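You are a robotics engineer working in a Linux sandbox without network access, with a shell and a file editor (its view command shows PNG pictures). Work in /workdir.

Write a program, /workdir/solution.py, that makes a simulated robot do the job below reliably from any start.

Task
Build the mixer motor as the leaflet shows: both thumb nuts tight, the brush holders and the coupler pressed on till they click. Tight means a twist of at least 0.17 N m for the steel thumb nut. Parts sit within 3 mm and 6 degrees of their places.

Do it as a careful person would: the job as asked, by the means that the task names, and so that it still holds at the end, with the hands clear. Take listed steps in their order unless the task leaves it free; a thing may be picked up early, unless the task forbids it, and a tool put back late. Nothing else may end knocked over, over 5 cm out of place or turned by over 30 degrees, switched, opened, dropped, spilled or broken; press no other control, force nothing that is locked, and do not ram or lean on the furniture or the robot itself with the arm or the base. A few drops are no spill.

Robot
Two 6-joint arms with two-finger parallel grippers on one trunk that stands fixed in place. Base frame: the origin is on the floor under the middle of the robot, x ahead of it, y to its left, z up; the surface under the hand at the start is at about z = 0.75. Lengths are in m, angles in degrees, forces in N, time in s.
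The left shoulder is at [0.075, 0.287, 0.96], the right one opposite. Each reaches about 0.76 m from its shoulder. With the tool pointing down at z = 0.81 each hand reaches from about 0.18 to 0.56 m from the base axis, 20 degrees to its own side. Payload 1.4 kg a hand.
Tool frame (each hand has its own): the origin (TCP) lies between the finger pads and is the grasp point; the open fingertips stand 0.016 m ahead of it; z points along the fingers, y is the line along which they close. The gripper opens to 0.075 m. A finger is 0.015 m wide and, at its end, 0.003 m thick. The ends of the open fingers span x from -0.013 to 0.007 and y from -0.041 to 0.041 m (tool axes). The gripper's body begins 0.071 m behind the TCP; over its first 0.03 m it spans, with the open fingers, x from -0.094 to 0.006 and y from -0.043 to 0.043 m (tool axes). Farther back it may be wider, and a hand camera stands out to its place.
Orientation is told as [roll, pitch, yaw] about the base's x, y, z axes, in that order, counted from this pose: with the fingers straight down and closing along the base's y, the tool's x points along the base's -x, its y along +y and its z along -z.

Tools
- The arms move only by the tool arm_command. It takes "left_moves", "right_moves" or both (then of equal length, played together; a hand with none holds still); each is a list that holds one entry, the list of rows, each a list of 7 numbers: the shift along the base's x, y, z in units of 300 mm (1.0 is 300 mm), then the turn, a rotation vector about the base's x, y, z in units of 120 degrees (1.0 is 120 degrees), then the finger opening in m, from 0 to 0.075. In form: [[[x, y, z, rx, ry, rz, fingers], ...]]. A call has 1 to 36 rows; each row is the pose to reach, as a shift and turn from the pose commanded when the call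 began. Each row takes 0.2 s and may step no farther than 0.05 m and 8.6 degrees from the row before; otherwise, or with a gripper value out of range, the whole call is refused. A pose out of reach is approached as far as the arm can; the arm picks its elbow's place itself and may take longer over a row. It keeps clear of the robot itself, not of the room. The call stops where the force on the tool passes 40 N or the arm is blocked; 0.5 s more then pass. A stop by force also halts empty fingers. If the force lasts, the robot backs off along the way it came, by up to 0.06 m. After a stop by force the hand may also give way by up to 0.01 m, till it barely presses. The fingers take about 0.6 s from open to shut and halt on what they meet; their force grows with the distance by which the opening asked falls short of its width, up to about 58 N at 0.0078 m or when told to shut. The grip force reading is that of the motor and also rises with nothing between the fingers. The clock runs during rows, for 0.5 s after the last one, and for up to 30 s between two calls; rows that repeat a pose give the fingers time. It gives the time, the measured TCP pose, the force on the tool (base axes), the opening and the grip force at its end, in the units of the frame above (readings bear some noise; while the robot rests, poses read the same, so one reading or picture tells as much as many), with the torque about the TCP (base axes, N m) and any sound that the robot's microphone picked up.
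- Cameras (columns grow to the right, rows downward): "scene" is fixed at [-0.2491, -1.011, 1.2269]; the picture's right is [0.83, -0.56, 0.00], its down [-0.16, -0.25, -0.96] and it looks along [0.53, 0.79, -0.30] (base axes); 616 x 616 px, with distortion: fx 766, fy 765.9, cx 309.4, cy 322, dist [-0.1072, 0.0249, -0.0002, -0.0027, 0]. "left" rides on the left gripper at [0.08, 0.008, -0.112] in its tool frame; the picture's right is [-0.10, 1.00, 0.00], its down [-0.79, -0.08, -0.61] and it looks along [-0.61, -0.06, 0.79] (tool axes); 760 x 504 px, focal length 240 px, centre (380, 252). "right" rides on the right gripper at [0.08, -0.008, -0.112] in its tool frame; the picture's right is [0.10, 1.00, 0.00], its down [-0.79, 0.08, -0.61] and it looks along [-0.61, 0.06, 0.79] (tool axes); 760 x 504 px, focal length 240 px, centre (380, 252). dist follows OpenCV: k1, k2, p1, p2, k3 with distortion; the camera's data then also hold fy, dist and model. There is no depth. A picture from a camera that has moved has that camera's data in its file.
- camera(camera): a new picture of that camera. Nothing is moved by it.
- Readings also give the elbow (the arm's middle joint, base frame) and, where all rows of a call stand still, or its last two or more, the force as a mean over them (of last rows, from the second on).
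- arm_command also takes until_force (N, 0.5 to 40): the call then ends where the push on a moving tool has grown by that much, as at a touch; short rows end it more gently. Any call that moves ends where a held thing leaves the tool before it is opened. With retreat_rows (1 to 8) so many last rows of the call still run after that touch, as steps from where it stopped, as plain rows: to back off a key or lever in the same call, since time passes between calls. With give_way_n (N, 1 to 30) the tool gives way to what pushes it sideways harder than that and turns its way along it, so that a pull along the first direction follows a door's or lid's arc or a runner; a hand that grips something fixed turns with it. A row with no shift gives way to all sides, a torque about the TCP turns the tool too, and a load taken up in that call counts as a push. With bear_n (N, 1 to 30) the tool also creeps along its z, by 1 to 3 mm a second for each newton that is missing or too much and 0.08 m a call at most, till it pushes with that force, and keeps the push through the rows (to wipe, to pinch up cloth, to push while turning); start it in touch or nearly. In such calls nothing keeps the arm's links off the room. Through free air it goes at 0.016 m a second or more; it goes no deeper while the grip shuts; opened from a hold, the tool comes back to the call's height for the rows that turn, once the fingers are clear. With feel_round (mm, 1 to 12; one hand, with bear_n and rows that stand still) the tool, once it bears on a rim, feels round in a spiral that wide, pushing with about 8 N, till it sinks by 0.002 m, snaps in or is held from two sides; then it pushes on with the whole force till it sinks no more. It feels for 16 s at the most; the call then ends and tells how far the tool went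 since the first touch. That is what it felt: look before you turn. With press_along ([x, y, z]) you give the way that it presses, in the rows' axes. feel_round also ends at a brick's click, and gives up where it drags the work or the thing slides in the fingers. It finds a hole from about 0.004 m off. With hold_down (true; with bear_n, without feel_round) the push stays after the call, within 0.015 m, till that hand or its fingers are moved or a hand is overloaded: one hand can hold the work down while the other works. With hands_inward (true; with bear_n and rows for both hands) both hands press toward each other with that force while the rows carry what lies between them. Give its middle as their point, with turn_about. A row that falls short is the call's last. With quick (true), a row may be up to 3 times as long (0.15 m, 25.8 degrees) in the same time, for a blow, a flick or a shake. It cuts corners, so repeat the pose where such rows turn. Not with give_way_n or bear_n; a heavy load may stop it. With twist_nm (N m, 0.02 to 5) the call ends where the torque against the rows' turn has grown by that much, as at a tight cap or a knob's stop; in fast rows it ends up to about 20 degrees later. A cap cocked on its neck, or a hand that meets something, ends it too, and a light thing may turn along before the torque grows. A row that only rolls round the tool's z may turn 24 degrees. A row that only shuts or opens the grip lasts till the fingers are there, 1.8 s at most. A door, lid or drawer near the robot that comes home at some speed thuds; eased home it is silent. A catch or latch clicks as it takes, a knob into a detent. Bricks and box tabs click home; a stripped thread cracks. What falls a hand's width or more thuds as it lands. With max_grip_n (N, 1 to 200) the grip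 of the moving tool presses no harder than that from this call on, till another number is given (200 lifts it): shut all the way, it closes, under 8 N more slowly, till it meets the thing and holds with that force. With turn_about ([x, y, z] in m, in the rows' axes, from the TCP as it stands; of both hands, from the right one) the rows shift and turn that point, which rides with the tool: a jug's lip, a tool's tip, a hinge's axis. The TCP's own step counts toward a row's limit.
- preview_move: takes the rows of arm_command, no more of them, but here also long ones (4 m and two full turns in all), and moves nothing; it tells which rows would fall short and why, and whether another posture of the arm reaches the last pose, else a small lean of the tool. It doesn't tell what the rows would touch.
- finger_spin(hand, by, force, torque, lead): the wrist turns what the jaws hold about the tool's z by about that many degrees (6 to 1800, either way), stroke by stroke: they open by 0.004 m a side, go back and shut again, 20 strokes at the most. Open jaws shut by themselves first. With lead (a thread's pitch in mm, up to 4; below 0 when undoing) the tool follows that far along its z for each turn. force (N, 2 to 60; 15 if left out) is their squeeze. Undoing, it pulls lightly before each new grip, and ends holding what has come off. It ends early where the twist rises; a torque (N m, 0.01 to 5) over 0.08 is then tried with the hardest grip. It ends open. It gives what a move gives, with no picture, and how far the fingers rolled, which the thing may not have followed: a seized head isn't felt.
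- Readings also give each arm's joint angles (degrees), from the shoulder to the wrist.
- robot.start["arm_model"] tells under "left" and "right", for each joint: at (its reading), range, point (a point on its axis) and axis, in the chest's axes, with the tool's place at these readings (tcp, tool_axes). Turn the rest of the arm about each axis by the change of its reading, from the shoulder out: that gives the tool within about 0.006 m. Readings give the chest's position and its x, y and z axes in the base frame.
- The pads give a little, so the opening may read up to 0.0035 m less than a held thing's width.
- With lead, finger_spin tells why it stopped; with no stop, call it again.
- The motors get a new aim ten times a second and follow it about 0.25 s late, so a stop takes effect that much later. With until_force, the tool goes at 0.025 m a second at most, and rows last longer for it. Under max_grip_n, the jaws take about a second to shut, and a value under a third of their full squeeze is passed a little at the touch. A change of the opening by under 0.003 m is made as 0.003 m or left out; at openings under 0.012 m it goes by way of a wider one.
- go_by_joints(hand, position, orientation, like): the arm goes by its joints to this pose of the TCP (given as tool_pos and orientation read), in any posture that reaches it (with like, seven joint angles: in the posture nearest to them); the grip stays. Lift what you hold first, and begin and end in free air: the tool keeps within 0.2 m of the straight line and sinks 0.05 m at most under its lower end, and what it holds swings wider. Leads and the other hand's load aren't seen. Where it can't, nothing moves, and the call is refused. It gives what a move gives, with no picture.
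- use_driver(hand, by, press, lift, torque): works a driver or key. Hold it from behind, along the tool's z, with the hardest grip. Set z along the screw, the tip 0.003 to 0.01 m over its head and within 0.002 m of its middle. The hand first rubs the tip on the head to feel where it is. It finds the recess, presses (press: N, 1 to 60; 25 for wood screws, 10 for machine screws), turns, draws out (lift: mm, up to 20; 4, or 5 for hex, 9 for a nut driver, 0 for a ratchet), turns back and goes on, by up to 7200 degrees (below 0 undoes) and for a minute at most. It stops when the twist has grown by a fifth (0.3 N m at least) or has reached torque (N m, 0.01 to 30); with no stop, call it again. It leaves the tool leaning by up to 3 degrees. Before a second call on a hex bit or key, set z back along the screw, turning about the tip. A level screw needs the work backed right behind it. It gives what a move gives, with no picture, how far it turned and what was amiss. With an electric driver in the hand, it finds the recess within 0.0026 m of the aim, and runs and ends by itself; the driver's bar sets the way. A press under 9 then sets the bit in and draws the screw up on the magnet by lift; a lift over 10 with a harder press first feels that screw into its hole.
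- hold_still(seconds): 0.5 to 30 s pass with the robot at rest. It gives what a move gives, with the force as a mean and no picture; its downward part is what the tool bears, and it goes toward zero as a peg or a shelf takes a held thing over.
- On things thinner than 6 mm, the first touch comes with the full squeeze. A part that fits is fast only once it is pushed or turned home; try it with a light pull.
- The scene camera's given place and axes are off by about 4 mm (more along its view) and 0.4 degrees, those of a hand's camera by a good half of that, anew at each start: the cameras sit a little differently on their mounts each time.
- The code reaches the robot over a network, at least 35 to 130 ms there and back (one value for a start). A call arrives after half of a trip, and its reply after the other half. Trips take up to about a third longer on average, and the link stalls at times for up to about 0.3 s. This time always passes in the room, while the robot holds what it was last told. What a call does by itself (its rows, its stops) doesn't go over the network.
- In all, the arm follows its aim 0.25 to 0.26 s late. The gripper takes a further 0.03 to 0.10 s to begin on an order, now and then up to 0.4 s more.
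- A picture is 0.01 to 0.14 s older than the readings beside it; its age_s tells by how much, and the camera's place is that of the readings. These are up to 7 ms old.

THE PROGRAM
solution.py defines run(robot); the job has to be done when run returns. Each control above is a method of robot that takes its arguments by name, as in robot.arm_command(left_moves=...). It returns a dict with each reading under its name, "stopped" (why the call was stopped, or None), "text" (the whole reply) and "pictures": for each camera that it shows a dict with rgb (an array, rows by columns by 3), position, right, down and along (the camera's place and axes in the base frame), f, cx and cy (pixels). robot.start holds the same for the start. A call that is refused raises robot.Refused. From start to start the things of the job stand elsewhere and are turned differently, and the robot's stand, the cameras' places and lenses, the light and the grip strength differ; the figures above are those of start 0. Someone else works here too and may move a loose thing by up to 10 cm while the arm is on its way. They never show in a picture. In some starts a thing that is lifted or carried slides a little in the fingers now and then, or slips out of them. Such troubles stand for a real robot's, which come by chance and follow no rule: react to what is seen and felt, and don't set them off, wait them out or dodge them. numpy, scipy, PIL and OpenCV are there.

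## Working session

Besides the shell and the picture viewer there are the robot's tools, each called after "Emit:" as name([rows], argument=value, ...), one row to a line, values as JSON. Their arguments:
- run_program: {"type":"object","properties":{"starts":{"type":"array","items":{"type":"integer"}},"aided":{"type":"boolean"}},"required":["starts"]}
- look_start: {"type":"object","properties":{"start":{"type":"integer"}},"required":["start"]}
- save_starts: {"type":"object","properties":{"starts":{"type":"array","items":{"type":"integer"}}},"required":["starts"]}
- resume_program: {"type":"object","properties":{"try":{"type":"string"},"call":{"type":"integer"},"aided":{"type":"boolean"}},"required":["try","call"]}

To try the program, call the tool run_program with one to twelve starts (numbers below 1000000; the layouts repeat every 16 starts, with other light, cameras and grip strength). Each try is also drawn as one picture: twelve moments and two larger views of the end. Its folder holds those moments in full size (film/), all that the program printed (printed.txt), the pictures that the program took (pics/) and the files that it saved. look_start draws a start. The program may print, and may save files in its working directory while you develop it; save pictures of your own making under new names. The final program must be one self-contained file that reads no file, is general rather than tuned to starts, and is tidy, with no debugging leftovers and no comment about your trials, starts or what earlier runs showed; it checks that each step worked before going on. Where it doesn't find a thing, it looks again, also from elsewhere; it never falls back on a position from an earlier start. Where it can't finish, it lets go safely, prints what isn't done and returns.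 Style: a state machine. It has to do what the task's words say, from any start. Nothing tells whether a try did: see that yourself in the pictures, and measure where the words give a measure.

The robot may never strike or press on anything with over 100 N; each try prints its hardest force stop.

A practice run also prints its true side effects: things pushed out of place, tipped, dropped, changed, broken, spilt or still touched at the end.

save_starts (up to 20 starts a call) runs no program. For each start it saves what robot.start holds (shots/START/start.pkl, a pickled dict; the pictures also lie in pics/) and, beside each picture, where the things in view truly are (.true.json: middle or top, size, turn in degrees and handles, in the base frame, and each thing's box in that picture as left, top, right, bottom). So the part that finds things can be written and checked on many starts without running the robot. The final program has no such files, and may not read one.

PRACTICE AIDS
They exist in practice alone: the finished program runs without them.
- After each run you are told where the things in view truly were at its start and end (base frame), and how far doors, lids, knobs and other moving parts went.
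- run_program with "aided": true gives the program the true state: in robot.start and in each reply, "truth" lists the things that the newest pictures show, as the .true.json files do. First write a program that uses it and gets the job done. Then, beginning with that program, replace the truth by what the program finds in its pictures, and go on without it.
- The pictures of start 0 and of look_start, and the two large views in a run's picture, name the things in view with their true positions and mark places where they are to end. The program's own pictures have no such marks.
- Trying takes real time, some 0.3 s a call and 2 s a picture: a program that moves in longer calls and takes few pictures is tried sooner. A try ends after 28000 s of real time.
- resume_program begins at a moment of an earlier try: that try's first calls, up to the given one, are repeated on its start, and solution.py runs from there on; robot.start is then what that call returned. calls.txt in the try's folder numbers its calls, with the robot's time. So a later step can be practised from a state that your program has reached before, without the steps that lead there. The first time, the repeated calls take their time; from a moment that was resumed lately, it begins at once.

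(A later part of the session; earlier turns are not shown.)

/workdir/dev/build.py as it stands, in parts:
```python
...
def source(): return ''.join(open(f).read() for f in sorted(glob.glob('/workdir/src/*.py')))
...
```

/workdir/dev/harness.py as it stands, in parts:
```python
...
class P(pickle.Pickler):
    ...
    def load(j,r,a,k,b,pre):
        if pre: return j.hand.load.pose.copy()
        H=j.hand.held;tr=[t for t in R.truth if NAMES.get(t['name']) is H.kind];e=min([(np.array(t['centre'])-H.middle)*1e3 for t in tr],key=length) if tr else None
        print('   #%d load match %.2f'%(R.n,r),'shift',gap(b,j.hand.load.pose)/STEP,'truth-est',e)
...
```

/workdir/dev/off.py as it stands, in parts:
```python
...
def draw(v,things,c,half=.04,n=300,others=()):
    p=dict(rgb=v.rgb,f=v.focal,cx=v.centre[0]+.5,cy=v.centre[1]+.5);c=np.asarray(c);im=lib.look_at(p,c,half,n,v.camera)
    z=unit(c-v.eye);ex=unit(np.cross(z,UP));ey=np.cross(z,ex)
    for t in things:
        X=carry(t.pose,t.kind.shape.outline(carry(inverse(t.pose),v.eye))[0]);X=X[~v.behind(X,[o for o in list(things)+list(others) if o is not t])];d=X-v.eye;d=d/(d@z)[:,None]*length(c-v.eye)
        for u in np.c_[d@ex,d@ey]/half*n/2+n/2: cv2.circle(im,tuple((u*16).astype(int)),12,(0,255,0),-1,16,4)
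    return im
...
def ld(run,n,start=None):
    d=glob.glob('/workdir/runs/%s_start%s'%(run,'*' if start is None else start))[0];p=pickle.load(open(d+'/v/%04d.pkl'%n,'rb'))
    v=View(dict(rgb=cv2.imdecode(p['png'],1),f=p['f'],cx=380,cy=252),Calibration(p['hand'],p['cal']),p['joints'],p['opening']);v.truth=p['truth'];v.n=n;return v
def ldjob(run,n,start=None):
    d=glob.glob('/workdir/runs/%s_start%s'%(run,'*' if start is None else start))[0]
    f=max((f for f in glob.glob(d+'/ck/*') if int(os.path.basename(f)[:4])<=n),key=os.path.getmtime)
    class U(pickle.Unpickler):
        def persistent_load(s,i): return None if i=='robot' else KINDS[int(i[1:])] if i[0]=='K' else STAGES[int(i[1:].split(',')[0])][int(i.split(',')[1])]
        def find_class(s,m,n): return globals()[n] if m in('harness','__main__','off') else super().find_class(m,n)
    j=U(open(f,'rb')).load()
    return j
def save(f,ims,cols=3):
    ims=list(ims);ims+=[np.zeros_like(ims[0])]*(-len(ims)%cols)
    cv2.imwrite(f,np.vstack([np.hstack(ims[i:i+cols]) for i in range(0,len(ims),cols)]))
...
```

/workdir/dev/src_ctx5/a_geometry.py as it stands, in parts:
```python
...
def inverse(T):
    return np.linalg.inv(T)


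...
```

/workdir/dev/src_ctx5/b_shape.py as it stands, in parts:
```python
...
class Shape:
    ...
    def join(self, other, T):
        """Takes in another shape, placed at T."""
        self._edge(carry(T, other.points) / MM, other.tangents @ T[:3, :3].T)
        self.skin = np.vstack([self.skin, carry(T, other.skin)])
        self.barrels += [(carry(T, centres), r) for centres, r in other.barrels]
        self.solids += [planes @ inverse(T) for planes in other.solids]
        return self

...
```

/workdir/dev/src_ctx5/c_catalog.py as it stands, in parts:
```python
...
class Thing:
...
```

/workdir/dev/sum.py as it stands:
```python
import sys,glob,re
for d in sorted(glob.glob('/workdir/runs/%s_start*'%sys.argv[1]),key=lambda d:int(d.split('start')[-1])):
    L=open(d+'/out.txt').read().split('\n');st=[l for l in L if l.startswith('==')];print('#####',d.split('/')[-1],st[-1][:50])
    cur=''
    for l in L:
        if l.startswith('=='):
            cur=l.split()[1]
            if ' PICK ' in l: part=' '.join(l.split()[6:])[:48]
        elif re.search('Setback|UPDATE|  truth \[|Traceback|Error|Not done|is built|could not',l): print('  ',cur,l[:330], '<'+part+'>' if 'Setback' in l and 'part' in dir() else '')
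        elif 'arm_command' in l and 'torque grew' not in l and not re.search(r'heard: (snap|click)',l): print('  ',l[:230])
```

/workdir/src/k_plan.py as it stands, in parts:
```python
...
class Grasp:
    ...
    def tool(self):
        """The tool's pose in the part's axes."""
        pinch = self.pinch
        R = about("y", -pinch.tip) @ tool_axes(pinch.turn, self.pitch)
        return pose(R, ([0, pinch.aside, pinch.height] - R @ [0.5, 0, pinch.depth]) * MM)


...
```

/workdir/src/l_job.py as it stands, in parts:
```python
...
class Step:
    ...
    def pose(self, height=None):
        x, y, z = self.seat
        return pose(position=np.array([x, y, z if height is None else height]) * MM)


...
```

```bash
cd /workdir; python3 dev/sum.py 026 | cut -c1-260
```

```text
##### 026_start32 == #438 FINISH t=627 real=988 cpu=49 
   #117 Setback in FIT: the bearing does not go in <bearing left pitch -8 turn 0 cost 3.9 -> (0, 0, >
   #153 Setback in FIT: the bearing does not go in <bearing left pitch -8 turn 0 cost 3.9 -> (0, 0, >
   #189 Setback in FIT: the bearing does not go in <bearing left pitch -8 turn 0 cost 3.9 -> (0, 0, >
   #224 Setback in FIT: the bearing does not go in <bearing left pitch -8 turn 0 cost 3.9 -> (0, 0, >
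   #261 Setback in FIT: the bearing does not go in <bearing left pitch -8 turn 0 cost 3.9 -> (0, 0, >
   #296 Setback in FIT: the bearing does not go in <bearing left pitch -8 turn 0 cost 3.9 -> (0, 0, >
   #332 Setback in FIT: the bearing does not go in <bearing left pitch -8 turn 0 cost 3.9 -> (0, 0, >
   #368 Setback in FIT: the bearing does not go in <bearing left pitch -8 turn 0 cost 3.9 -> (0, 0, >
   #404 Setback in FIT: the bearing does not go in <bearing left pitch -8 turn 0 cost 3.9 -> (0, 0, >
   #438 Not done: bearing, brush holder, brush holder, brass pillar, brass pillar, stator, armature, blue pillar, blue pillar, bridge, thumb nut, thumb nut, bearing, fan, coupler 
##### 026_start33 == #1010 RECOVER t=1718 real=3002 cpu=116 
   #52    #101 UPDATE lost [] found [('armature', array([ 0.47, -0.36,  0.81]), (0, 0))] missing [] 
   #52       truth [] 
      #367 arm_command {} stopped in row 5 (right hand): the held thing left the tool; the commanded pose is now the measured one ['heard: thud', 'stopped in row 5 (right hand): the held thing left the tool; the commanded pose is now
   #366 Setback in FIT: the right hand was stopped: stopped in row 5 (right hand): the held thing left the tool; the commanded pose is now the measured one <brass pillar right pitch -4 turn 0 cost 0.9 -> (>
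   #367    #377 UPDATE lost [] found [('brass pillar', array([ 0.41, -0.11,  0.76]), (90, 7))] missing [] 
   #367       truth [] 
      #388 arm_command {} stopped in row 5 (right hand): the held thing left the tool; the commanded pose is now the measured one ['stopped in row 5 (right hand): the held thing left the tool; the commanded pose is now the measured o
   #387 Setback in FIT: the right hand was stopped: stopped in row 5 (right hand): the held thing left the tool; the commanded pose is now the measured one <brass pillar right pitch 24 turn 0 cost 2.1 -> (>
   #388    #398 UPDATE lost [] found [('brass pillar', array([ 0.61, -0.28,  0.77]), (0, 0))] missing [] 
   #388       truth [] 
      #551 arm_command {} stopped in row 1 (left hand): the held thing left the tool; the commanded pose is now the measured one ['stopped in row 1 (left hand): the held thing left the tool; the commanded pose is now the measured one
   #550 Setback in FIT: the left hand was stopped: stopped in row 1 (left hand): the held thing left the tool; the commanded pose is now the measured one <bridge left pitch 4 turn 0 cost 0.2 -> (0, 0, 92>
   #552    #562 UPDATE lost [] found [('bridge', array([0.42, 0.38, 0.76]), (0, 0))] missing [] 
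   #552       truth [] 
      #572 arm_command {} stopped in row 4 (left hand): the held thing left the tool; the commanded pose is now the measured one ['stopped in row 4 (left hand): the held thing left the tool; the commanded pose is now the measured one
   #571 Setback in FIT: the left hand was stopped: stopped in row 4 (left hand): the held thing left the tool; the commanded pose is now the measured one <bridge left pitch 4 turn 0 cost 0.1 -> (0, 0, 92>
   #572    #582 UPDATE lost [] found [('bridge', array([0.43, 0.39, 0.76]), (0, 0))] missing [] 
   #572       truth [] 
      #830 arm_command {} None ['left hand out of reach, approached as far as the arm can: row 1 (row 1: joint 6 at its end (1 is at the shoulder); short by 0.007 m and 1.0 degrees)']
      #832 arm_command {} None ['left hand out of reach, approached as far as the arm can: row 1 (row 1: joint 6 at its end (1 is at the shoulder); short by 0.007 m and 2.0 degrees)']
      #834 arm_command {} None ['left hand out of reach, approached as far as the arm can: row 1 (row 1: joint 6 at its end (1 is at the shoulder); short by 0.005 m and 2.0 degrees)']
   #822 Setback in PICK: the left hand has no proper hold <bearing left pitch -8 turn 0 cost 2.4 -> (0, 0, >
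      #841 arm_command {} None ['left hand out of reach, approached as far as the arm can: row 1 (row 1: joint 4 at its end (1 is at the shoulder); short by 0.006 m and 3.0 degrees)']
   #837 Setback in FIND: the left hand fell short <bearing left pitch -8 turn 0 cost 2.4 -> (0, 0, >
   #841    #851 UPDATE lost [] found [] missing [] 
   #841       truth [] 
   #863 Setback in FIT: the bearing does not go in <bearing left pitch -12 turn 0 cost 2.4 -> (0, 0,>
   #955 Setback in FIT: the coupler does not go in <coupler left pitch -12 turn 0 cost 1.4 -> (0, 0,>
##### 026_start34 == #650 FINISH t=1158 real=2096 cpu=86 
   #115 Setback in PICK: the brush holder is not where it was <brush holder right pitch 0 turn -90 cost 16.2 ->>
   #118    #128 UPDATE lost [('brush holder', array([ 0.37, -0.31,  0.76]))] found [('brush holder', array([ 0.39, -0.21,  0.76]), (90, 7.9))] missing [] 
   #118       truth [] 
   #650 The motor is built. 
##### 026_start35 == #361 FINISH t=548 real=761 cpu=45 
   #71 Setback in HAUL: the motor is not where it was <stator right pitch 0 turn 0 cost 0.0 -> (array([>
   #77    #87 UPDATE lost [] found [] missing [] 
   #77       truth [] 
      #88 arm_command {} None ['right hand out of reach, approached as far as the arm can: row 5 (row 5: joint 4 at its end (1 is at the shoulder); short by 0.004 m and 3.0 degrees)']
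   #87 Setback in HAUL: the right hand fell short <stator right pitch 0 turn 0 cost 0.0 -> (array([>
   #113 Setback in FIT: the bearing does not go in <bearing right pitch 40 turn 0 cost 5.9 -> (0, 0,>
   #148 Setback in FIT: the bearing does not go in <bearing right pitch 40 turn 0 cost 5.9 -> (0, 0,>
   #184 Setback in FIT: the bearing does not go in <bearing right pitch 40 turn 0 cost 5.9 -> (0, 0,>
   #220 Setback in FIT: the bearing does not go in <bearing right pitch 40 turn 0 cost 5.9 -> (0, 0,>
   #255 Setback in FIT: the bearing does not go in <bearing right pitch 40 turn 0 cost 5.9 -> (0, 0,>
   #292 Setback in FIT: the bearing does not go in <bearing right pitch 40 turn 0 cost 5.9 -> (0, 0,>
   #327 Setback in FIT: the bearing does not go in <bearing right pitch 40 turn 0 cost 5.9 -> (0, 0,>
   #361 Not done: bearing, brush holder, brush holder, brass pillar, brass pillar, stator, armature, blue pillar, blue pillar, bridge, thumb nut, thumb nut, bearing, fan, coupler 
##### 026_start36 == #617 FINISH t=1024 real=1467 cpu=90 
      #543 arm_command {} stopped in row 11 (right hand): the held thing left the tool; the commanded pose is now the measured one ['heard: thud', 'stopped in row 11 (right hand): the held thing left the tool; the commanded pose is n
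   #542 Setback in FIT: the right hand was stopped: stopped in row 11 (right hand): the held thing left the tool; the commanded pose is now the measured one <thumb nut right pitch 0 turn 0 cost 11.3 -> (-40>
   #543    #553 UPDATE lost [] found [('thumb nut', array([ 0.46, -0.01,  0.76]), (90, 12.5))] missing [] 
   #543       truth [] 
   #553 Setback in PLAN: no grasp brings the thumb nut to its place <thumb nut right pitch 0 turn 0 cost 11.3 -> (-40>
   #554    #560 UPDATE lost [] found [] missing [] 
   #554       truth [] 
   #560 Setback in PLAN: no grasp brings the thumb nut to its place <thumb nut right pitch 0 turn 0 cost 11.3 -> (-40>
   #560    #566 UPDATE lost [] found [] missing [] 
   #560       truth [] 
   #566 Setback in PLAN: no grasp brings the thumb nut to its place <thumb nut right pitch 0 turn 0 cost 11.3 -> (-40>
   #566    #576 UPDATE lost [] found [] missing [] 
   #566       truth [] 
   #576 Setback in PLAN: no grasp brings the thumb nut to its place <thumb nut right pitch 0 turn 0 cost 11.3 -> (-40>
   #577    #587 UPDATE lost [] found [] missing [] 
   #577       truth [] 
   #587 Setback in PLAN: no grasp brings the thumb nut to its place <thumb nut right pitch 0 turn 0 cost 11.3 -> (-40>
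   #587    #597 UPDATE lost [] found [] missing [] 
   #587       truth [] 
   #597 Setback in PLAN: no grasp brings the thumb nut to its place <thumb nut right pitch 0 turn 0 cost 11.3 -> (-40>
   #597    #607 UPDATE lost [] found [] missing [] 
   #597       truth [] 
   #607 Setback in PLAN: no grasp brings the thumb nut to its place <thumb nut right pitch 0 turn 0 cost 11.3 -> (-40>
   #607    #617 UPDATE lost [] found [] missing [] 
   #607       truth [] 
   #617 Setback in PLAN: no grasp brings the thumb nut to its place <thumb nut right pitch 0 turn 0 cost 11.3 -> (-40>
   #617 Not done: thumb nut, bearing, fan, coupler 
##### 026_start37 == #408 FINISH t=671 real=814 cpu=111 
      #111 arm_command {} stopped in row 8 (right hand): the held thing left the tool; the commanded pose is now the measured one ['heard: thud', 'stopped in row 8 (right hand): the held thing left the tool; the commanded pose is now
   #110 Setback in FIT: the right hand was stopped: stopped in row 8 (right hand): the held thing left the tool; the commanded pose is now the measured one <bearing right pitch 44 turn 0 cost 6.5 -> (0, 0,>
   #111    #122 UPDATE lost [] found [] missing ['bearing'] 
   #111       truth [('ball bearing', [0.56, 0.343, 0.755], 0), ('ball bearing', [0.625, 0.005, 0.755], 0)] 
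   #111    #171 UPDATE lost [] found [('bearing', array([0.56, 0.34, 0.75]), (0, 0))] missing [] 
   #111       truth [('ball bearing', [0.625, 0.005, 0.755], 0)] 
      #205 arm_command {} stopped in row 14 (right hand): the held thing left the tool; the commanded pose is now the measured one ['stopped in row 14 (right hand): the held thing left the tool; the commanded pose is now the measured
   #204 Setback in SET_DOWN: the right hand was stopped: stopped in row 14 (right hand): the held thing left the tool; the commanded pose is now the measured one <brush holder right pitch -44 turn 0 cost 14.2 ->>
   #206    #216 UPDATE lost [] found [('brush holder', array([ 0.42, -0.18,  0.76]), (180, 23))] missing [] 
   #206       truth [('ball bearing', [0.625, 0.005, 0.755], 0)] 
   #303 Setback in PICK: the coupler is not where it was <coupler left pitch 16 turn 0 cost 0.7 -> (array(>
   #306    #316 UPDATE lost [('coupler', array([0.5 , 0.01, 0.76]))] found [('coupler', array([ 0.47, -0.07,  0.76]), (0, 0))] missing [] 
   #306       truth [('ball bearing', [0.625, 0.005, 0.755], 0)] 
   #337 Setback in PLAN: no grasp brings the brush holder to its place <blue pillar right pitch 0 turn 0 cost 0.1 -> (ar>
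   #338    #348 UPDATE lost [] found [] missing [] 
   #338       truth [('ball bearing', [0.625, 0.005, 0.755], 0)] 
   #348 Setback in PLAN: no grasp brings the brush holder to its place <blue pillar right pitch 0 turn 0 cost 0.1 -> (ar>
   #348    #358 UPDATE lost [] found [] missing [] 
   #348       truth [('ball bearing', [0.625, 0.005, 0.755], 0)] 
   #358 Setback in PLAN: no grasp brings the brush holder to its place <blue pillar right pitch 0 turn 0 cost 0.1 -> (ar>
   #358    #368 UPDATE lost [] found [] missing [] 
   #358       truth [('ball bearing', [0.625, 0.005, 0.755], 0)] 
   #368 Setback in PLAN: no grasp brings the brush holder to its place <blue pillar right pitch 0 turn 0 cost 0.1 -> (ar>
   #368    #378 UPDATE lost [] found [] missing [] 
   #368       truth [('ball bearing', [0.625, 0.005, 0.755], 0)] 
   #378 Setback in PLAN: no grasp brings the brush holder to its place <blue pillar right pitch 0 turn 0 cost 0.1 -> (ar>
   #378    #388 UPDATE lost [] found [] missing [] 
   #378       truth [('ball bearing', [0.625, 0.005, 0.755], 0)] 
   #388 Setback in PLAN: no grasp brings the brush holder to its place <blue pillar right pitch 0 turn 0 cost 0.1 -> (ar>
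   #388    #398 UPDATE lost [] found [] missing [] 
   #388       truth [('ball bearing', [0.625, 0.005, 0.755], 0)] 
   #398 Setback in PLAN: no grasp brings the brush holder to its place <blue pillar right pitch 0 turn 0 cost 0.1 -> (ar>
   #398    #408 UPDATE lost [] found [] missing [] 
   #398       truth [('ball bearing', [0.625, 0.005, 0.755], 0)] 
   #408 Setback in PLAN: no grasp brings the brush holder to its place <blue pillar right pitch 0 turn 0 cost 0.1 -> (ar>
   #408 Not done: brush holder, brass pillar, brass pillar, stator, armature, blue pillar, blue pillar, bridge, thumb nut, thumb nut, bearing, fan, coupler 
##### 026_start38 == #1050 RECOVER t=1731 real=3547 cpu=107 
   #759 Setback in FIT: the coupler does not go in <coupler left pitch -12 turn 0 cost 1.2 -> (0, 0,>
   #844 Setback in FIT: the coupler does not go in <coupler left pitch -12 turn 0 cost 1.2 -> (0, 0,>
   #910 Setback in FIT: the coupler does not go in <coupler left pitch -12 turn 0 cost 1.2 -> (0, 0,>
   #976 Setback in FIT: the coupler does not go in <coupler left pitch -12 turn 0 cost 1.2 -> (0, 0,>
##### 026_start39 == #838 FINISH t=1363 real=2530 cpu=116 
      #391 arm_command {} None ["right hand out of reach, approached as far as the arm can: row 1 (row 1: the arm would meet the robot's body; short by 0.004 m and 0.0 degrees)"]
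   #428 Setback in TIGHTEN: the right hand has no proper hold <thumb nut right pitch 0 turn 0 cost 5.3 -> (40, >
   #489    #499 UPDATE lost [] found [] missing ['thumb nut'] 
   #489       truth [] 
   #489    #548 UPDATE lost [] found [] missing ['thumb nut'] 
   #489       truth [] 
   #558 Setback in FIT: the thumb nut does not go in <thumb nut right pitch 0 turn 0 cost 5.4 -> (40, >
   #594 Setback in FIT: the thumb nut does not go in <thumb nut right pitch 0 turn 0 cost 5.4 -> (40, >
   #629 Setback in FIT: the thumb nut does not go in <thumb nut right pitch 0 turn 0 cost 5.4 -> (40, >
   #664 Setback in FIT: the thumb nut does not go in <thumb nut right pitch 0 turn 0 cost 5.4 -> (40, >
   #699 Setback in FIT: the thumb nut does not go in <thumb nut right pitch 0 turn 0 cost 5.4 -> (40, >
   #734 Setback in FIT: the thumb nut does not go in <thumb nut right pitch 0 turn 0 cost 5.4 -> (40, >
   #769 Setback in FIT: the thumb nut does not go in <thumb nut right pitch 0 turn 0 cost 5.4 -> (40, >
   #804 Setback in FIT: the thumb nut does not go in <thumb nut right pitch 0 turn 0 cost 5.4 -> (40, >
   #838 Not done: thumb nut, thumb nut, bearing, fan, coupler /workdir/dev/sum.py:9: SyntaxWarning: invalid escape sequence '\['
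  elif re.search('Setback|UPDATE|  truth \[|Traceback|Error|Not done|is built|could not',l): print('  ',cur,l[:330], '<'+part+'>' if 'Setback' in l and 'part' in dir() else '')
```

```bash
cd /workdir; sed -i "s/re.search('Setback|UPDATE/re.search(r'Setback|UPDATE/" dev/sum.py; sed -n '/== #117 FIT/,/== #15/p' runs/026_start32/out.txt | cut -c1-190 | head -32;  sed -n '/== #113 FIT/,/== #14/p' runs/026_start35/out.txt | cut -c1-190 | head -24
```

```text
== #117 FIT t=182 real=225 cpu=29 
   #119 load match 0.74 shift [ 0.09 -0.    0.19  0.   -0.12  0.  ] truth-est [ 0.92  0.24 -0.51]
   #119 motor match 0.52 shift [-2.38  0.07 -1.67  0.39 -0.09 -0.39] part at [  1.25  -1.03 125.3 ]  bearing (-2.0 -0.2 z0 125.0) t0 y-99
   #121 arrive miss [-0.96  0.21 -0.62  0.15  0.17 -0.11]
   #122 load match 0.69 shift [ 0.1  -0.02 -0.15 -0.    0.   -0.  ] truth-est [ 1.14  1.39 -0.98]
   #122 motor match 0.51 shift [ 0.5  -1.33  0.92  0.01  0.09  0.01] part at [ 1.1  -0.26 30.85]  bearing (-2.0 -0.2 z0 31.0) t0 y-99
   #123 work (0.002,) at [-0.67 -0.97 22.04] miss [-0.79  0.7  -5.05  0.27  0.35 -0.22] F [-1.1  1.   1.4]
   #124 load match 0.74 shift [-0.01  0.03 -0.15  0.   -0.3   0.  ] truth-est [ 0.65  0.16 -0.32]
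   #124 motor match 0.54 shift [ 0.5   0.4  -0.41  0.    0.07  0.1 ] part at [-1.1  -0.51 22.6 ]  bearing (1.0 0.1 z0 23.0) t0 y-99
   #125 work () at [ 0.32  1.27 26.18] miss [ 1.14 -0.34  2.83 -0.39 -0.31 -0.12] F [-1.4  0.2 -0.6]
   #126 load match 0.71 shift [ 0.03 -0.01 -0.09 -0.01 -0.06 -0.  ] truth-est [ 0.19 -0.36 -1.  ]
   #126 motor match 0.49 shift [ 0.1   0.56  0.55  0.01 -0.02 -0.04] part at [-0.26  1.31 25.73]  bearing (0.2 -2.0 z0 26.0) t1 y-99
   #127 work (0.0025,) at [-1.4  -1.49 23.24] miss [-1.37  2.28 -6.24  0.06  0.28 -0.13] F [2.  0.1 3.4]
   #128 load match 0.71 shift [ 0.09  0.03 -0.08  0.01 -0.21  0.  ] truth-est [ 0.68 -0.01 -0.6 ]
   #128 motor match 0.50 shift [ 0.44  0.08 -0.33  0.03 -0.03  0.11] part at [-1.48 -0.98 23.65]  bearing (0.9 1.1 z0 24.0) t0 y-99
   #129 work () at [-0.17  0.91 26.35] miss [ 0.92  0.13  2.65 -0.22 -0.01 -0.07] F [-1.   0.7 -1. ]
   #130 load match 0.73 shift [ 0.08  0.   -0.14 -0.01  0.14 -0.  ] truth-est [ 0.41 -0.48 -1.45]
   #130 motor match 0.51 shift [-0.24  0.46  0.41 -0.03 -0.04  0.03] part at [-0.62  0.65 26.09]  bearing (0.1 -1.0 z0 26.0) t1 y-99
   #131 work (0.003,) at [ 0.08 -0.21 22.2 ] miss [-0.76  1.75 -5.21  0.06  0.18 -0.09] F [-3.9  1.2  2.2]
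   #132 load match 0.76 shift [-0.02 -0.02 -0.11 -0.   -0.07 -0.  ] truth-est [-0.5  -1.1  -0.67]
   #132 motor match 0.55 shift [ 0.53  0.21 -0.82  0.04  0.1   0.08] part at [-0.18  0.31 23.13]  bearing (0.1 -1.0 z0 23.0) t0 y-100
   #133 work () at [-1.12  1.01 27.61] miss [ 1.17  1.01  1.38 -0.01  0.16  0.1 ] F [-0.7 -0.1 -0.6]
   #134 load match 0.72 shift [ 0.13 -0.   -0.04 -0.    0.2  -0.  ] truth-est [ 1.36 -0.22 -1.21]
   #134 motor match 0.50 shift [-0.95 -0.81  0.72 -0.06 -0.02 -0.11] part at [-0.26  0.25 26.95]  bearing (-0.0 0.0 z0 27.0) t1 y-100
   #135 work (0.0035,) at [ 0.4  -0.54 22.66] miss [-0.89  1.57 -5.66  0.01  0.03 -0.13] F [ 1.  -0.3  2.4]
   #136 load match 0.77 shift [-0.02  0.01 -0.04  0.   -0.02  0.  ] truth-est [ 0.49  0.18 -0.96]
   #136 motor match 0.53 shift [ 0.66 -0.   -0.55  0.04 -0.03 -0.05] part at [ 0.36  0.08 23.25]  bearing (-1.0 -0.1 z0 23.0) t0 y-100
   #137 work () at [-0.8  -0.08 27.64] miss [-0.01  0.81  1.37 -0.06 -0.07 -0.06] F [-0.9  1.1 -0.1]
   #138 load match 0.74 shift [ 0.11 -0.02 -0.09  0.01  0.03  0.  ] truth-est [ 1.54  0.39 -1.45]
   #138 motor match 0.49 shift [-1.17 -0.3   0.59  0.08 -0.06 -0.11] part at [-0.36 -1.14 27.16]  bearing (-0.1 1.0 z0 27.0) t1 y-100
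   #139 work (0.0025,) at [ 0.24 -0.76 22.96] miss [-1.04  1.41 -5.96  0.25  0.03 -0.31] F [-1.7  0.5  2.5]
   #140 load match 0.75 shift [-0.02  0.02 -0.04  0.    0.01  0.  ] truth-est [ 0.85 -0.3  -1.29]
== #113 FIT t=187 real=222 cpu=29 
   #115 load match 0.53 shift [ 0.19 -0.02  0.11 -0.    0.45  0.  ] truth-est [0.26 0.84 0.82]
   #115 motor match 0.67 shift [ 1.01 -1.47 -1.43  0.    0.07 -0.19] part at [  2.42   3.18 125.72]  bearing (-3.2 -2.8 z0 126.0) t1 y-132
   #116 arrive miss [ 0.46 -0.8  -1.22  0.23 -0.19 -0.08]
   #117 load match 0.47 shift [-0.01 -0.01 -0.04  0.02  0.23 -0.01] truth-est [0.15 0.48 0.3 ]
   #117 motor match 0.67 shift [ 0.18  0.07  0.4  -0.08  0.08 -0.09] part at [ 0.66  0.72 31.83]  bearing (-1.0 0.1 z0 32.0) t1 y-132
   #118 work (0.002,) at [ 0.41 -2.92 23.8 ] miss [-2.76 -0.48 -6.74 -0.47  0.38 -0.15] F [-0.8 -0.5  3.5]
   #119 load match 0.54 shift [-0.05 -0.05 -0.03  0.01  0.15 -0.01] truth-est [-0.49  0.59  0.27]
   #119 motor match 0.64 shift [-0.08  0.04  0.08  0.08  0.09  0.07] part at [ 0.35 -3.   23.78]  bearing (-0.8 3.1 z0 24.0) t1 y-132
   #120 work () at [-0.92  0.04 24.6 ] miss [-0.11  0.9   4.37  0.16 -0.24 -0.13] F [-0.5  0.3 -1.2]
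   #121 load match 0.55 shift [-0.04 -0.01 -0.01  0.01  0.01 -0.01] truth-est [ 0.37  0.04 -0.59]
   #121 motor match 0.62 shift [-0.25  0.89  0.28  0.04  0.02  0.07] part at [-1.81 -0.15 24.36]  bearing (1.1 0.9 z0 24.0) t1 y-132
   #122 work (0.0025,) at [-0.2   0.27 22.12] miss [-1.63 -0.06 -5.06 -0.08  0.41 -0.12] F [-2.7 -1.5  2.8]
   #123 load match 0.55 shift [-0.08  0.06  0.03  0.02 -0.1  -0.02] truth-est [-0.08 -0.59  0.62]
   #123 motor match 0.61 shift [-0.22 -0.14 -0.57 -0.05 -0.05 -0.  ] part at [-0.02 -0.05 22.71]  bearing (0.0 0.0 z0 23.0) t1 y-132
   #124 work () at [-1.58  0.44 23.82] miss [ 0.23  1.55  5.13  0.27 -0.25 -0.09] F [ 1.2  1.2 -0.4]
   #125 load match 0.54 shift [-0.    0.01  0.06  0.02  0.03 -0.01] truth-est [-0.82  0.95 -0.45]
   #125 motor match 0.60 shift [ 0.62 -0.62  0.36 -0.01  0.06 -0.11] part at [-0.91  0.99 23.42]  bearing (-0.1 -1.0 z0 23.0) t1 y-132
   #126 work (0.003,) at [ 0.74  0.83 22.26] miss [-0.96 -0.95 -5.21  0.11  0.35 -0.3 ] F [-3.2 -1.6  4.4]
   #127 load match 0.56 shift [-0.04  0.02  0.04  0.02 -0.07 -0.01] truth-est [ 0.16 -0.72  0.73]
   #127 motor match 0.61 shift [-0.75  0.69 -0.18 -0.   -0.02  0.11] part at [ 0.02  0.08 22.44]  bearing (0.0 0.0 z0 23.0) t1 y-132
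   #128 work () at [-0.99  0.54 23.04] miss [ 0.47  0.98  5.95  0.3   0.05 -0.23] F [ 0.   0.9 -0.7]
   #129 load match 0.56 shift [-0.01 -0.02  0.04  0.01  0.04 -0.01] truth-est [-0.53  0.31  0.14]
   #129 motor match 0.61 shift [ 0.44 -0.59  0.27  0.08  0.05  0.  ] part at [-0.34  0.92 22.75]  bearing (-0.1 -1.0 z0 23.0) t1 y-132
```

```bash
cd /workdir/dev; cat > t18.py <<'E'
from off import *
for d in sorted(glob.glob('../runs/026_start*')):
    s=int(d.split('start')[-1]);out=[]
    prev=None
    for f in sorted(glob.glob(d+'/ck/*'),key=os.path.getmtime):
        n,st=os.path.basename(f)[:-4].split('_',1)
        if st in('FIT','SET_DOWN') and prev=='PICK':
            j=ldjob('026',int(n),s);h=j.hand
            if h.load is None: continue
            e=gap(j.move.grasp.tool,inverse(h.load.pose))/STEP
            e=j.move.source.thing.pose[:3,:3]@e[:3]
            out.append('%s%d %.1f'%(h.load.kind.name[:3],j.move.grasp.pitch,e[2]))
        prev=st
    print(s,'|'.join(out))
E
python3 t18.py; sed -n '/== #1[01][0-9] PICK/,/FIT/p' ../runs/026_start32/out.txt | cut -c1-200;  sed -n '/== #759 FIT/,/== #844/p' ../runs/026_start38/out.txt | cut -c1-190 | grep -v 'load match' | head -40
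```

```text
32 bea0 0.3|bra0 0.7|bea-8 -2.5
33 fan0 -0.3|blu0 0.9|bea-12 -0.9|bru90 -1.6|bru56 -0.2|bru0 -0.1|bru20 -0.3|bru56 0.1|bru0 -0.4|bra-4 0.2|bra24 -2.5|bra24 0.4|bra56 0.8|sta4 -0.8|arm20 0.3|blu-4 -0.5|blu-12 -0.1|bri4 -0.6|bri4 -0.8|bri4 -0.2|thu0 -1.0|thu4 -0.2|thu8 0.7|bea-12 -0.5|fan-12 -1.0|cou-12 -0.3
34 bea40 0.7|bru-44 0.4|bru8 0.8|bru4 -0.5|bru56 1.0|bru8 -0.1|bra4 0.1|bra8 -0.1|sta0 -0.2|arm16 0.3|blu4 -0.2|blu0 0.1|bri8 -0.3|thu4 -1.2|thu-4 -0.8|bea0 -1.6|fan8 -0.3|cou0 -0.6
35 sta0 -0.6|bea40 -0.1
36 sta0 -0.3|bea40 1.0|bru12 -0.9|bru56 0.8|bru4 -0.1|bru24 -0.5|bru56 0.4|bru4 0.7|bra4 -0.3|bra24 -3.5|sta0 0.3|arm12 -0.5|blu-4 0.5|blu-8 -1.0|bri28 -0.2|thu0 -0.2|thu0 1.1
37 bea44 -0.6|bea-12 0.2|bru-44 0.4|bru-24 -0.2|bru-44 0.7|bru0 -0.2|blu0 0.3|blu0 -0.6
38 bri4 0.2|bra0 0.1|bra-12 -1.0|bea40 0.5|bru90 -0.8|bru56 0.6|bru8 -1.5|bru-4 -0.8|bru56 0.3|bru16 -0.6|bra0 -0.1|bra-8 0.1|sta12 0.7|arm16 0.7|blu4 -0.4|blu28 -1.6|bri12 -0.9|thu0 -0.8|thu4 -0.1|bea12 -0.5|fan24 -0.2|cou-12 -1.2
39 bea0 -0.0|bea-12 -0.0|bru-44 -1.4|bru0 -0.6|bru8 0.1|bru56 0.7|bru0 -0.0|bra0 -1.2|bra4 -0.3|sta0 -0.1|arm8 -0.1|blu0 0.0|blu0 0.3|bri0 5.2|thu0 -0.7|thu0 -0.2
== #108 PICK t=170 real=213 cpu=29 bearing left pitch -8 turn 0 cost 3.9 -> (0, 0, 19)
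   #111 arrive miss [-0.32  0.26 -0.22  0.02  0.04  0.48]
   #114 arrive miss [ 0.59  0.08  1.    0.06 -0.45  0.08]
   #115 fingers 17.0 -> 24.7 58.1
== #117 FIT t=182 real=225 cpu=29 
== #759 FIT t=1319 real=2299 cpu=93 
   #761 motor match 0.53 shift [-1.24 -1.26 -0.69  0.18 -0.06 -0.59] part at [  6.63  -5.48 157.01]  coupler (3.8 -1.5 z0 159.0) t0 y-156
   #762 arrive miss [ 0.32  0.88 -1.16 -0.45  0.   -0.53]
   #763 motor match 0.52 shift [ 0.87  1.25  0.39 -0.09 -0.    0.22] part at [ -2.05   1.47 148.78]  coupler (-1.7 2.3 z0 152.0) t16 y-155
   #764 work (0.002,) at [ -2.73  -0.07 139.82] miss [-0.36  2.23 -6.75  1.3   0.2  -0.34] F [ 4.5 -1.4  2.4]
   #765 motor match 0.52 shift [ 0.41 -0.22 -0.2   0.17 -0.15  0.04] part at [ -2.13  -0.14 140.08]  coupler (-1.8 1.3 z0 143.0) t18 y-155
   #766 work () at [ -1.28   0.89 146.39] miss [ 0.56  1.07 -0.32  0.9  -0.49 -0.24] F [-4.5  1.7 -1. ]
   #767 motor match 0.52 shift [-1.14 -0.36 -0.23 -0.06  0.07  0.06] part at [ -1.17  -0.05 146.62]  coupler (-0.9 1.1 z0 150.0) t17 y-155
   #768 work (0.0025,) at [ -1.33  -0.32 139.52] miss [-0.67  1.97 -6.46  1.22  0.27 -0.24] F [-0.1  0.7  1.4]
   #769 motor match 0.51 shift [ 0.01 -0.21  0.25 -0.04 -0.08 -0.42] part at [ -1.25  -0.55 139.31]  coupler (-0.9 1.1 z0 143.0) t17 y-155
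   #770 work (0.002, 0.002, 2) at [ -2.05  -0.92 138.5 ] miss [ -0.92   1.37 -15.43   1.57   0.66  -0.62] F [0.8 1.3 4.3]
   #771 work () at [ -2.38  -0.94 138.18] miss [ -1.05   1.41 -23.05   2.34   0.4   -0.92] F [1.5 2.1 6.7]
   #772 work () at [ -2.55  -1.31 137.55] miss [ -1.55   1.17 -31.34   3.4    0.04  -1.08] F [-0.3  3.4  8.2]
   #773 work () at [ -2.62  -1.45 137.03] miss [ -1.85   0.92 -39.74   4.26  -0.47  -1.27] F [ 1.7  4.1 10.6]
   #774 work () at [ -2.71  -1.21 136.52] miss [ -1.74   0.6  -48.11   5.54  -0.84  -1.59] F [ 1.   5.6 13.4]
   #775 work () at [ -3.09  -1.23 136.23] miss [ -1.94   0.67 -56.72   6.4   -1.33  -1.99] F [ 1.7  5.4 15. ]
   #776 work () at [ -3.35  -1.23 136.03] miss [ -1.99   0.71 -65.46   7.04  -1.43  -2.06] F [-0.3  7.2 16.3]
   #777 work () at [ -3.67  -1.31 135.74] miss [ -2.2    0.68 -74.07   8.01  -1.74  -2.23] F [-0.5  8.7 18.1]
   #778 work () at [ -1.69  -0.71 139.37] miss [-0.94  0.96 -7.52  1.81 -0.11 -0.29] F [-1.8  0.4  0.9]
   #779 motor match 0.55 shift [-0.07 -0.52 -0.14 -0.02 -0.02  0.01] part at [ -1.26  -0.87 139.55]  coupler (-1.0 0.1 z0 143.0) t18 y-155
   #780 work () at [  0.12  -0.53 145.38] miss [-0.65 -0.5   0.68  0.89 -0.45 -0.23] F [-2.   0.7 -0.1]
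   #781 motor match 0.55 shift [-0.36 -0.18  0.25 -0.07 -0.02  0.17] part at [  0.11  -0.93 145.18]  coupler (0.1 1.0 z0 148.0) t17 y-155
   #782 work (0.003,) at [  0.05   0.81 139.47] miss [ 0.12  1.28 -6.4   1.2   0.    0.08] F [-2.   1.3  1.7]
   #783 motor match 0.49 shift [ 0.97  1.09 -0.37  0.12  0.13  0.15] part at [ -0.62   2.17 139.87]  coupler (-0.6 3.1 z0 143.0) t17 y-155
   #784 work () at [ -0.17   1.33 145.21] miss [ 1.23  0.17  0.83  0.5  -0.23 -0.12] F [-0.8  0.6 -0.7]
   #785 motor match 0.50 shift [-0.12 -0.1   0.14  0.11  0.07  0.19] part at [  0.25   1.35 145.11]  coupler (0.3 2.0 z0 148.0) t17 y-155
   #786 work (0.0035,) at [ -1.35  -0.89 139.59] miss [-0.21  2.67 -6.51  1.52  0.21 -0.2 ] F [0.3 0.1 0.3]
   #787 motor match 0.51 shift [-0.07  0.01  0.09 -0.17 -0.11 -0.06] part at [ -1.81  -1.18 139.55]  coupler (-1.0 0.1 z0 143.0) t17 y-155
   #788 work () at [ -0.42   0.66 145.96] miss [ 0.47  0.24  0.09  0.75 -0.41 -0.2 ] F [-0.6  0.  -0.1]
   #789 motor match 0.55 shift [-0.58 -0.65  0.41 -0.07 -0.1  -0.31] part at [ -0.05  -0.22 145.59]  coupler (0.1 1.0 z0 148.0) t17 y-155
   #790 work (0.0025,) at [ -0.28  -0.1  138.86] miss [-0.25  2.61 -5.8   1.23  0.12 -0.01] F [-0.3  0.1  1.9]
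   #791 motor match 0.49 shift [ 0.53 -0.06 -0.73  0.17  0.12  0.1 ] part at [  0.25   0.62 139.61]  coupler (0.3 2.0 z0 142.0) t17 y-155
   #792 work (0.002, 0.002, 2) at [ -0.78  -0.06 139.2 ] miss [ -0.07   0.14 -16.1    1.87   0.29  -0.37] F [-0.9  2.6  3. ]
   #793 work () at [ -1.02  -0.26 138.89] miss [ -0.33   0.18 -23.75   2.39   0.18  -0.57] F [-0.3  2.6  5.8]
   #794 work () at [ -1.01  -0.35 138.07] miss [ -0.55  -0.15 -31.86   3.29  -0.24  -0.92] F [-0.5  3.1  8. ]
   #795 work () at [ -1.21  -0.35 137.56] miss [ -0.66  -0.36 -40.24   4.49  -0.54  -1.44] F [ 2.1  3.9 10.2]
   #796 work () at [ -1.54  -0.39 137.16] miss [ -0.94  -0.38 -48.73   5.49  -1.2   -1.78] F [ 3.   5.7 13.4]
   #797 work () at [ -1.92  -0.5  136.76] miss [ -1.26  -0.3  -57.24   6.36  -1.69  -2.08] F [ 1.7  6.4 16.1]
   #798 work () at [ -2.16  -0.55 136.37] miss [ -1.4   -0.33 -65.77   7.14  -1.93  -2.39] F [ 1.9  7.8 17.4]
   #799 work () at [ -2.37  -0.57 135.98] miss [ -1.46  -0.37 -74.29   7.93  -1.96  -2.37] F [-1.7  8.9 18.5]
```

```bash
cd /workdir/dev; sed -n '/== #759 FIT/,/== #844/p' ../runs/026_start38/out.txt | cut -c1-150 | grep  'load match' | head -6; sed -n '/== #955 FIT/,$p' ../runs/026_start33/out.txt | cut -c1-190 | head -24; cat > t19.py <<'E'
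from off import *
def views(run,s,ns,half=.03,size=400):
    out=[]
    for n in ns:
        v=ld(run,n,s);j=ldjob(run,n,s);h=j.hands[v.hand];T=[Thing(h.load.kind,v.tool@h.load.pose)] if h.load else []
        c=T[0].middle if T else v.tool[:3,3]
        out.append(draw(v,T,c,half,size))
    return out
if __name__=='__main__':
    save('/tmp/a.png',views('026',38,(761,763,765))+views('026',33,(957,959,961)),3)
E
ls ../runs/026_start33/v | awk '$1>950' | head -5; python3 t19.py
```

```text
   #761 load match 0.74 shift [ -4.91  -0.21   0.45  -0.01 -16.16  -0.  ] truth-est [-0.53 -0.91  2.36]
   #763 load match 0.70 shift [ 0.04  0.03 -0.04  0.01 -0.    0.01] truth-est [-0.04 -0.85  2.83]
   #765 load match 0.72 shift [ 0.03 -0.06 -0.05  0.01 -0.02  0.  ] truth-est [-0.64 -0.63  2.74]
   #767 load match 0.68 shift [ 0.    0.06 -0.01  0.02 -0.02  0.01] truth-est [ 0.45 -0.28  3.43]
   #769 load match 0.71 shift [ 0.01 -0.04 -0.03  0.   -0.01  0.  ] truth-est [ 0.23 -0.2   3.49]
   #779 load match 0.71 shift [ 0.04 -0.01 -0.02  0.01 -0.01  0.  ] truth-est [0.98 0.14 3.4 ]
== #955 FIT t=1635 real=2742 cpu=113 
   #957 load match 0.70 shift [ 0.21 -0.13 -0.19 -0.02 -0.96 -0.01] truth-est [-0.51 -0.47 -0.17]
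   #957 motor match 0.56 shift [ 0.23 -1.4  -0.68 -0.25  0.04  0.35] part at [  0.42  -1.86 158.24]  coupler (-0.2 -2.2 z0 158.0) t1 y20
   #959 arrive miss [ 0.22  0.26  0.25  0.2  -0.07  0.25]
   #960 load match 0.69 shift [ 0.1  -0.03 -0.26 -0.01 -0.55 -0.  ] truth-est [0.07 0.71 0.04]
   #960 motor match 0.54 shift [-1.01 -0.93 -0.32  0.08 -0.   -0.07] part at [ -0.44  -1.07 148.35]  coupler (-0.6 -1.3 z0 148.0) t1 y20
   #961 work (0.002,) at [  0.37   0.37 132.89] miss [ 0.4   0.31  0.11 -0.27 -0.2  -0.13] F [ 0.2 -0.7  0.6]
   #962 load match 0.64 shift [ 0.02  0.04 -0.21 -0.   -0.34 -0.  ] truth-est [ 0.34 -0.03 -0.72]
   #962 motor match 0.52 shift [ 0.53  0.18  0.34  0.02 -0.14 -0.06] part at [  0.48   0.61 132.77]  coupler (-0.4 0.9 z0 132.0) t2 y20
   #963 work (0.002, 0.002, 2) at [ -0.79  -0.29 130.71] miss [-0.62  0.08 -7.67 -0.26  0.66 -0.1 ] F [ 0.9 -3.   3.2]
   #964 work () at [ -2.05  -2.1  130.45] miss [ -2.21  -1.02 -15.37  -0.71   1.31  -0.17] F [-0.6 -1.   5.3]
   #965 work () at [ -2.09  -2.72 128.59] miss [ -2.21  -1.45 -22.46  -1.23   2.05  -0.02] F [-2.1 -1.8  9.2]
   #966 work () at [ -2.04  -2.97 127.81] miss [ -2.08  -1.79 -30.65  -1.01   2.52   0.01] F [-3.5 -1.1 11.4]
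   #967 work () at [ -2.03  -2.64 127.16] miss [ -1.68  -1.31 -38.93  -1.66   3.26   0.33] F [-4.9 -1.3 15.6]
   #968 work () at [ -2.04  -2.96 126.1 ] miss [ -1.57  -1.53 -46.82  -1.98   3.91   0.5 ] F [-4.7 -2.2 18.4]
   #969 work () at [ -2.48  -3.06 125.94] miss [ -1.76  -1.47 -55.61  -2.03   4.67   0.36] F [-7.9 -0.6 20.3]
   #970 work () at [ -2.37  -3.36 125.29] miss [ -1.55  -1.69 -63.9   -2.42   5.26   0.51] F [-9.6  0.  23.2]
   #971 work () at [ -0.8   -0.43 131.62] miss [ -0.5   -0.14 -10.27   0.04   1.19  -0.15] F [-2.8  2.6  0.1]
   #972 load match 0.59 shift [-0.11  0.   -0.32  0.   -0.67  0.  ] truth-est [ 0.11 -0.5  -0.86]
   #972 motor match 0.52 shift [-0.24  0.68 -0.47  0.14  0.28  0.01] part at [ -0.45   0.23 132.37]  coupler (-0.4 0.9 z0 131.0) t1 y20
   #973 work () at [  0.13  -0.39 144.06] miss [ 0.02 -0.29  1.96 -0.34  0.12 -0.17] F [ 0.   0.  -0.3]
   #974 load match 0.69 shift [-0.01  0.01 -0.16  0.01 -0.56  0.  ] truth-est [-0.76 -0.15 -0.7 ]
   #974 motor match 0.51 shift [ 0.44  0.13  0.56 -0.03 -0.1   0.07] part at [  0.24  -0.08 143.65]  coupler (0.9 0.4 z0 143.0) t1 y20
   #975 work (0.0025,) at [  0.62  -0.34 132.28] miss [ 0.7  -0.11  0.73 -0.44 -0.25  0.05] F [-0.1 -0.2 -0.4]Traceback (most recent call last):
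  File "/workdir/dev/t19.py", line 10, in <module>
    save('/tmp/a.png',views('026',38,(761,763,765))+views('026',33,(957,959,961)),3)
                                                    ~~~~~^^^^^^^^^^^^^^^^^^^^^^^^
  File "/workdir/dev/t19.py", line 5, in views
    v=ld(run,n,s);j=ldjob(run,n,s);h=j.hands[v.hand];T=[Thing(h.load.kind,v.tool@h.load.pose)] if h.load else []
  File "/workdir/dev/off.py", line 34, in ld
    d=glob.glob('/workdir/runs/%s_start%s'%(run,'*' if start is None else start))[0];p=pickle.load(open(d+'/v/%04d.pkl'%n,'rb'))
                                                                                                   ~~~~^^^^^^^^^^^^^^^^^^^^^^^^
FileNotFoundError: [Errno 2] No such file or directory: '/workdir/runs/026_start33/v/0959.pkl'
```

```bash
cd /workdir/dev; sed -n '/== #3[78][0-9] PICK.*bridge/,/== #489/p' ../runs/026_start39/out.txt | cut -c1-210 | head -70
```

```text
== #386 PICK t=597 real=842 cpu=88 bridge right pitch 0 turn 0 cost 0.6 -> (0, 0, 92)
   #389 arrive miss [-0.47  0.13 -0.6  -0.15 -0.19 -0.15]
   #391 arm_command {} None ["right hand out of reach, approached as far as the arm can: row 1 (row 1: the arm would meet the robot's body; short by 0.004 m and 0.0 degrees)"]
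   #394 arrive miss [-0.76 -0.32 -6.57  0.06 -0.12  0.05]
   #395 fingers 29.0 -> 36.9 53.8
== #397 FIT t=610 real=857 cpu=88 
   #399 load match 0.55 shift [ 0.26  0.05 -0.2  -0.01 -0.5  -0.04] truth-est [-1.77  0.13  0.86]
   #399 motor match 0.58 shift [ 1.76  1.08 -0.96  0.   -0.23 -0.03] part at [  1.58   0.55 173.34]  bridge (1.3 1.5 z0 173.5) t0 y0
   #400 arrive miss [ 0.93 -0.12 -0.26  0.24 -0.18 -0.07]
   #401 load match 0.57 shift [ 0.11 -0.07 -0.26 -0.    0.14 -0.01] truth-est [-1.08 -0.39  0.67]
   #401 motor match 0.59 shift [-0.88  0.11  0.   -0.14 -0.05  0.06] part at [ -0.42  -0.42 148.52]  bridge (-0.8 0.7 z0 148.5) t1 y0
   #402 work (0.002,) at [  0.42   0.04 132.21] miss [-0.37 -0.32  0.8   0.06 -0.19 -0.12] F [ 1.2  1.  -0.8]
   #403 load match 0.54 shift [ 0.05 -0.03 -0.13  0.01  0.03  0.01] truth-est [-0.46 -0.14 -0.14]
   #403 motor match 0.59 shift [-0.2   0.32  0.25  0.09 -0.07 -0.01] part at [  0.57  -0.31 132.08]  bridge (0.7 0.8 z0 131.5) t1 y0
   #404 work () at [  0.17  -0.22 114.77] miss [-0.25  0.08 -1.77 -0.08  0.02 -0.12] F [-0.6  0.  -0.9]
   #405 load match 0.59 shift [ 0.05 -0.05 -0.18  0.01  0.01  0.02] truth-est [-1.17 -0.8  -0.01]
   #405 motor match 0.51 shift [0.06 0.11 0.22 0.07 0.21 0.08] part at [ -0.22   0.06 114.73]  bridge (-0.8 0.7 z0 114.5) t0 y0
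   #406 work (0.002,) at [-0.65 -0.24 99.39] miss [ 0.34  0.53  0.61  0.19 -0.   -0.02] F [-0.9 -0.7 -0.4]
   #407 load match 0.56 shift [-0.02 -0.01 -0.18 -0.01 -0.22  0.06] truth-est [-0.11  0.73 -0.85]
   #407 motor match 0.58 shift [-0.54 -0.74 -0.05  0.06 -0.19 -0.  ] part at [ 0.59 -0.17 99.62]  bridge (0.7 0.8 z0 98.5) t0 y0
   #408 work () at [ 0.81 -0.39 92.5 ] miss [-0.78 -0.2  -2.51 -0.08  0.2   0.03] F [-0.1  0.7  2.6]
   #409 load match 0.54 shift [ 0.    0.03 -0.05 -0.01  0.11  0.02] truth-est [-0.42  0.75 -0.79]
   #409 motor match 0.55 shift [ 0.42 -0.   -0.14  0.05  0.01  0.08] part at [ 0.53 -0.02 92.7 ]  bridge (0.7 0.8 z0 91.5) t0 y0
== #409 CHECK t=628 real=891 cpu=89 
   #410 fingers 48.0 -> 47.9 0.0
   #412 motor match 0.37 shift [ 0.09 -0.11  0.48 -0.03  0.06 -0.11] part at None None
   #412 FITTED bridge [ 0.54 -0.02]
   TRUTH frame [0.367, -0.063] 41.0 t0: bridge (-0.0 -0.0 z0 91.5) t0 y0
== #412 PLAN t=631 real=895 cpu=89 
== #412 PICK t=631 real=896 cpu=90 thumb nut right pitch 0 turn 0 cost 5.3 -> (40, 0, 99.6)
   #415 arrive miss [ 0.15 -0.9  -1.3  -0.2   0.09 -0.41]
   #418 arrive miss [ 0.55  0.57  0.05 -0.04 -0.14 -0.01]
   #419 fingers 16.0 -> 23.8 53.3
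== #421 FIT t=642 real=908 cpu=91 
   #423 load match 0.71 shift [ 0.14  0.19  0.04  0.01 -0.43  0.  ] truth-est [-0.45  0.24  1.46]
   #423 motor match 0.47 shift [-0.04  0.69  0.5   0.01  0.37 -0.2 ] part at [ 41.14  -2.02 138.02]  nut (42.0 -2.0 z0 140.0) t0 y104
   #425 arrive miss [ 0.25  0.08 -0.96  0.07  0.15  0.2 ]
   #426 load match 0.76 shift [ 0.    0.05  0.03 -0.01 -0.22 -0.  ] truth-est [ 0.99 -0.41  0.55]
   #426 motor match 0.45 shift [-0.62  0.44  0.24  0.02 -0.1   0.11] part at [ 40.09  -0.88 115.63]  nut (41.2 -1.4 z0 117.0) t0 y104
   #427 work (0.002,) at [ 39.11   0.45 103.85] miss [ 0.92  0.29 -3.85 -0.17 -0.16  0.01] F [-0.8 -0.9  1.5]
   #428 load match 0.81 shift [-0.01  0.   -0.04 -0.02 -0.22 -0.  ] truth-est [0.58 0.24 1.3 ]
   #428 motor match 0.49 shift [-0.06 -0.3  -0.26 -0.04  0.11 -0.03] part at [ 39.15   0.75 104.23]  nut (40.4 0.7 z0 106.0) t0 y105
== #428 TIGHTEN t=655 real=935 cpu=91 
   #484 arm_command {'twist_nm': 0.2} stopped in row 14 (right hand): the torque grew by the amount asked; the commanded pose is now the measured one ['stopped in row 14 (right hand): the torque grew by the amo
Setback in TIGHTEN: the right hand has no proper hold
== #488 RECOVER t=853 real=1369 cpu=92 
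== #489 FIND t=855 real=1373 cpu=92 
```

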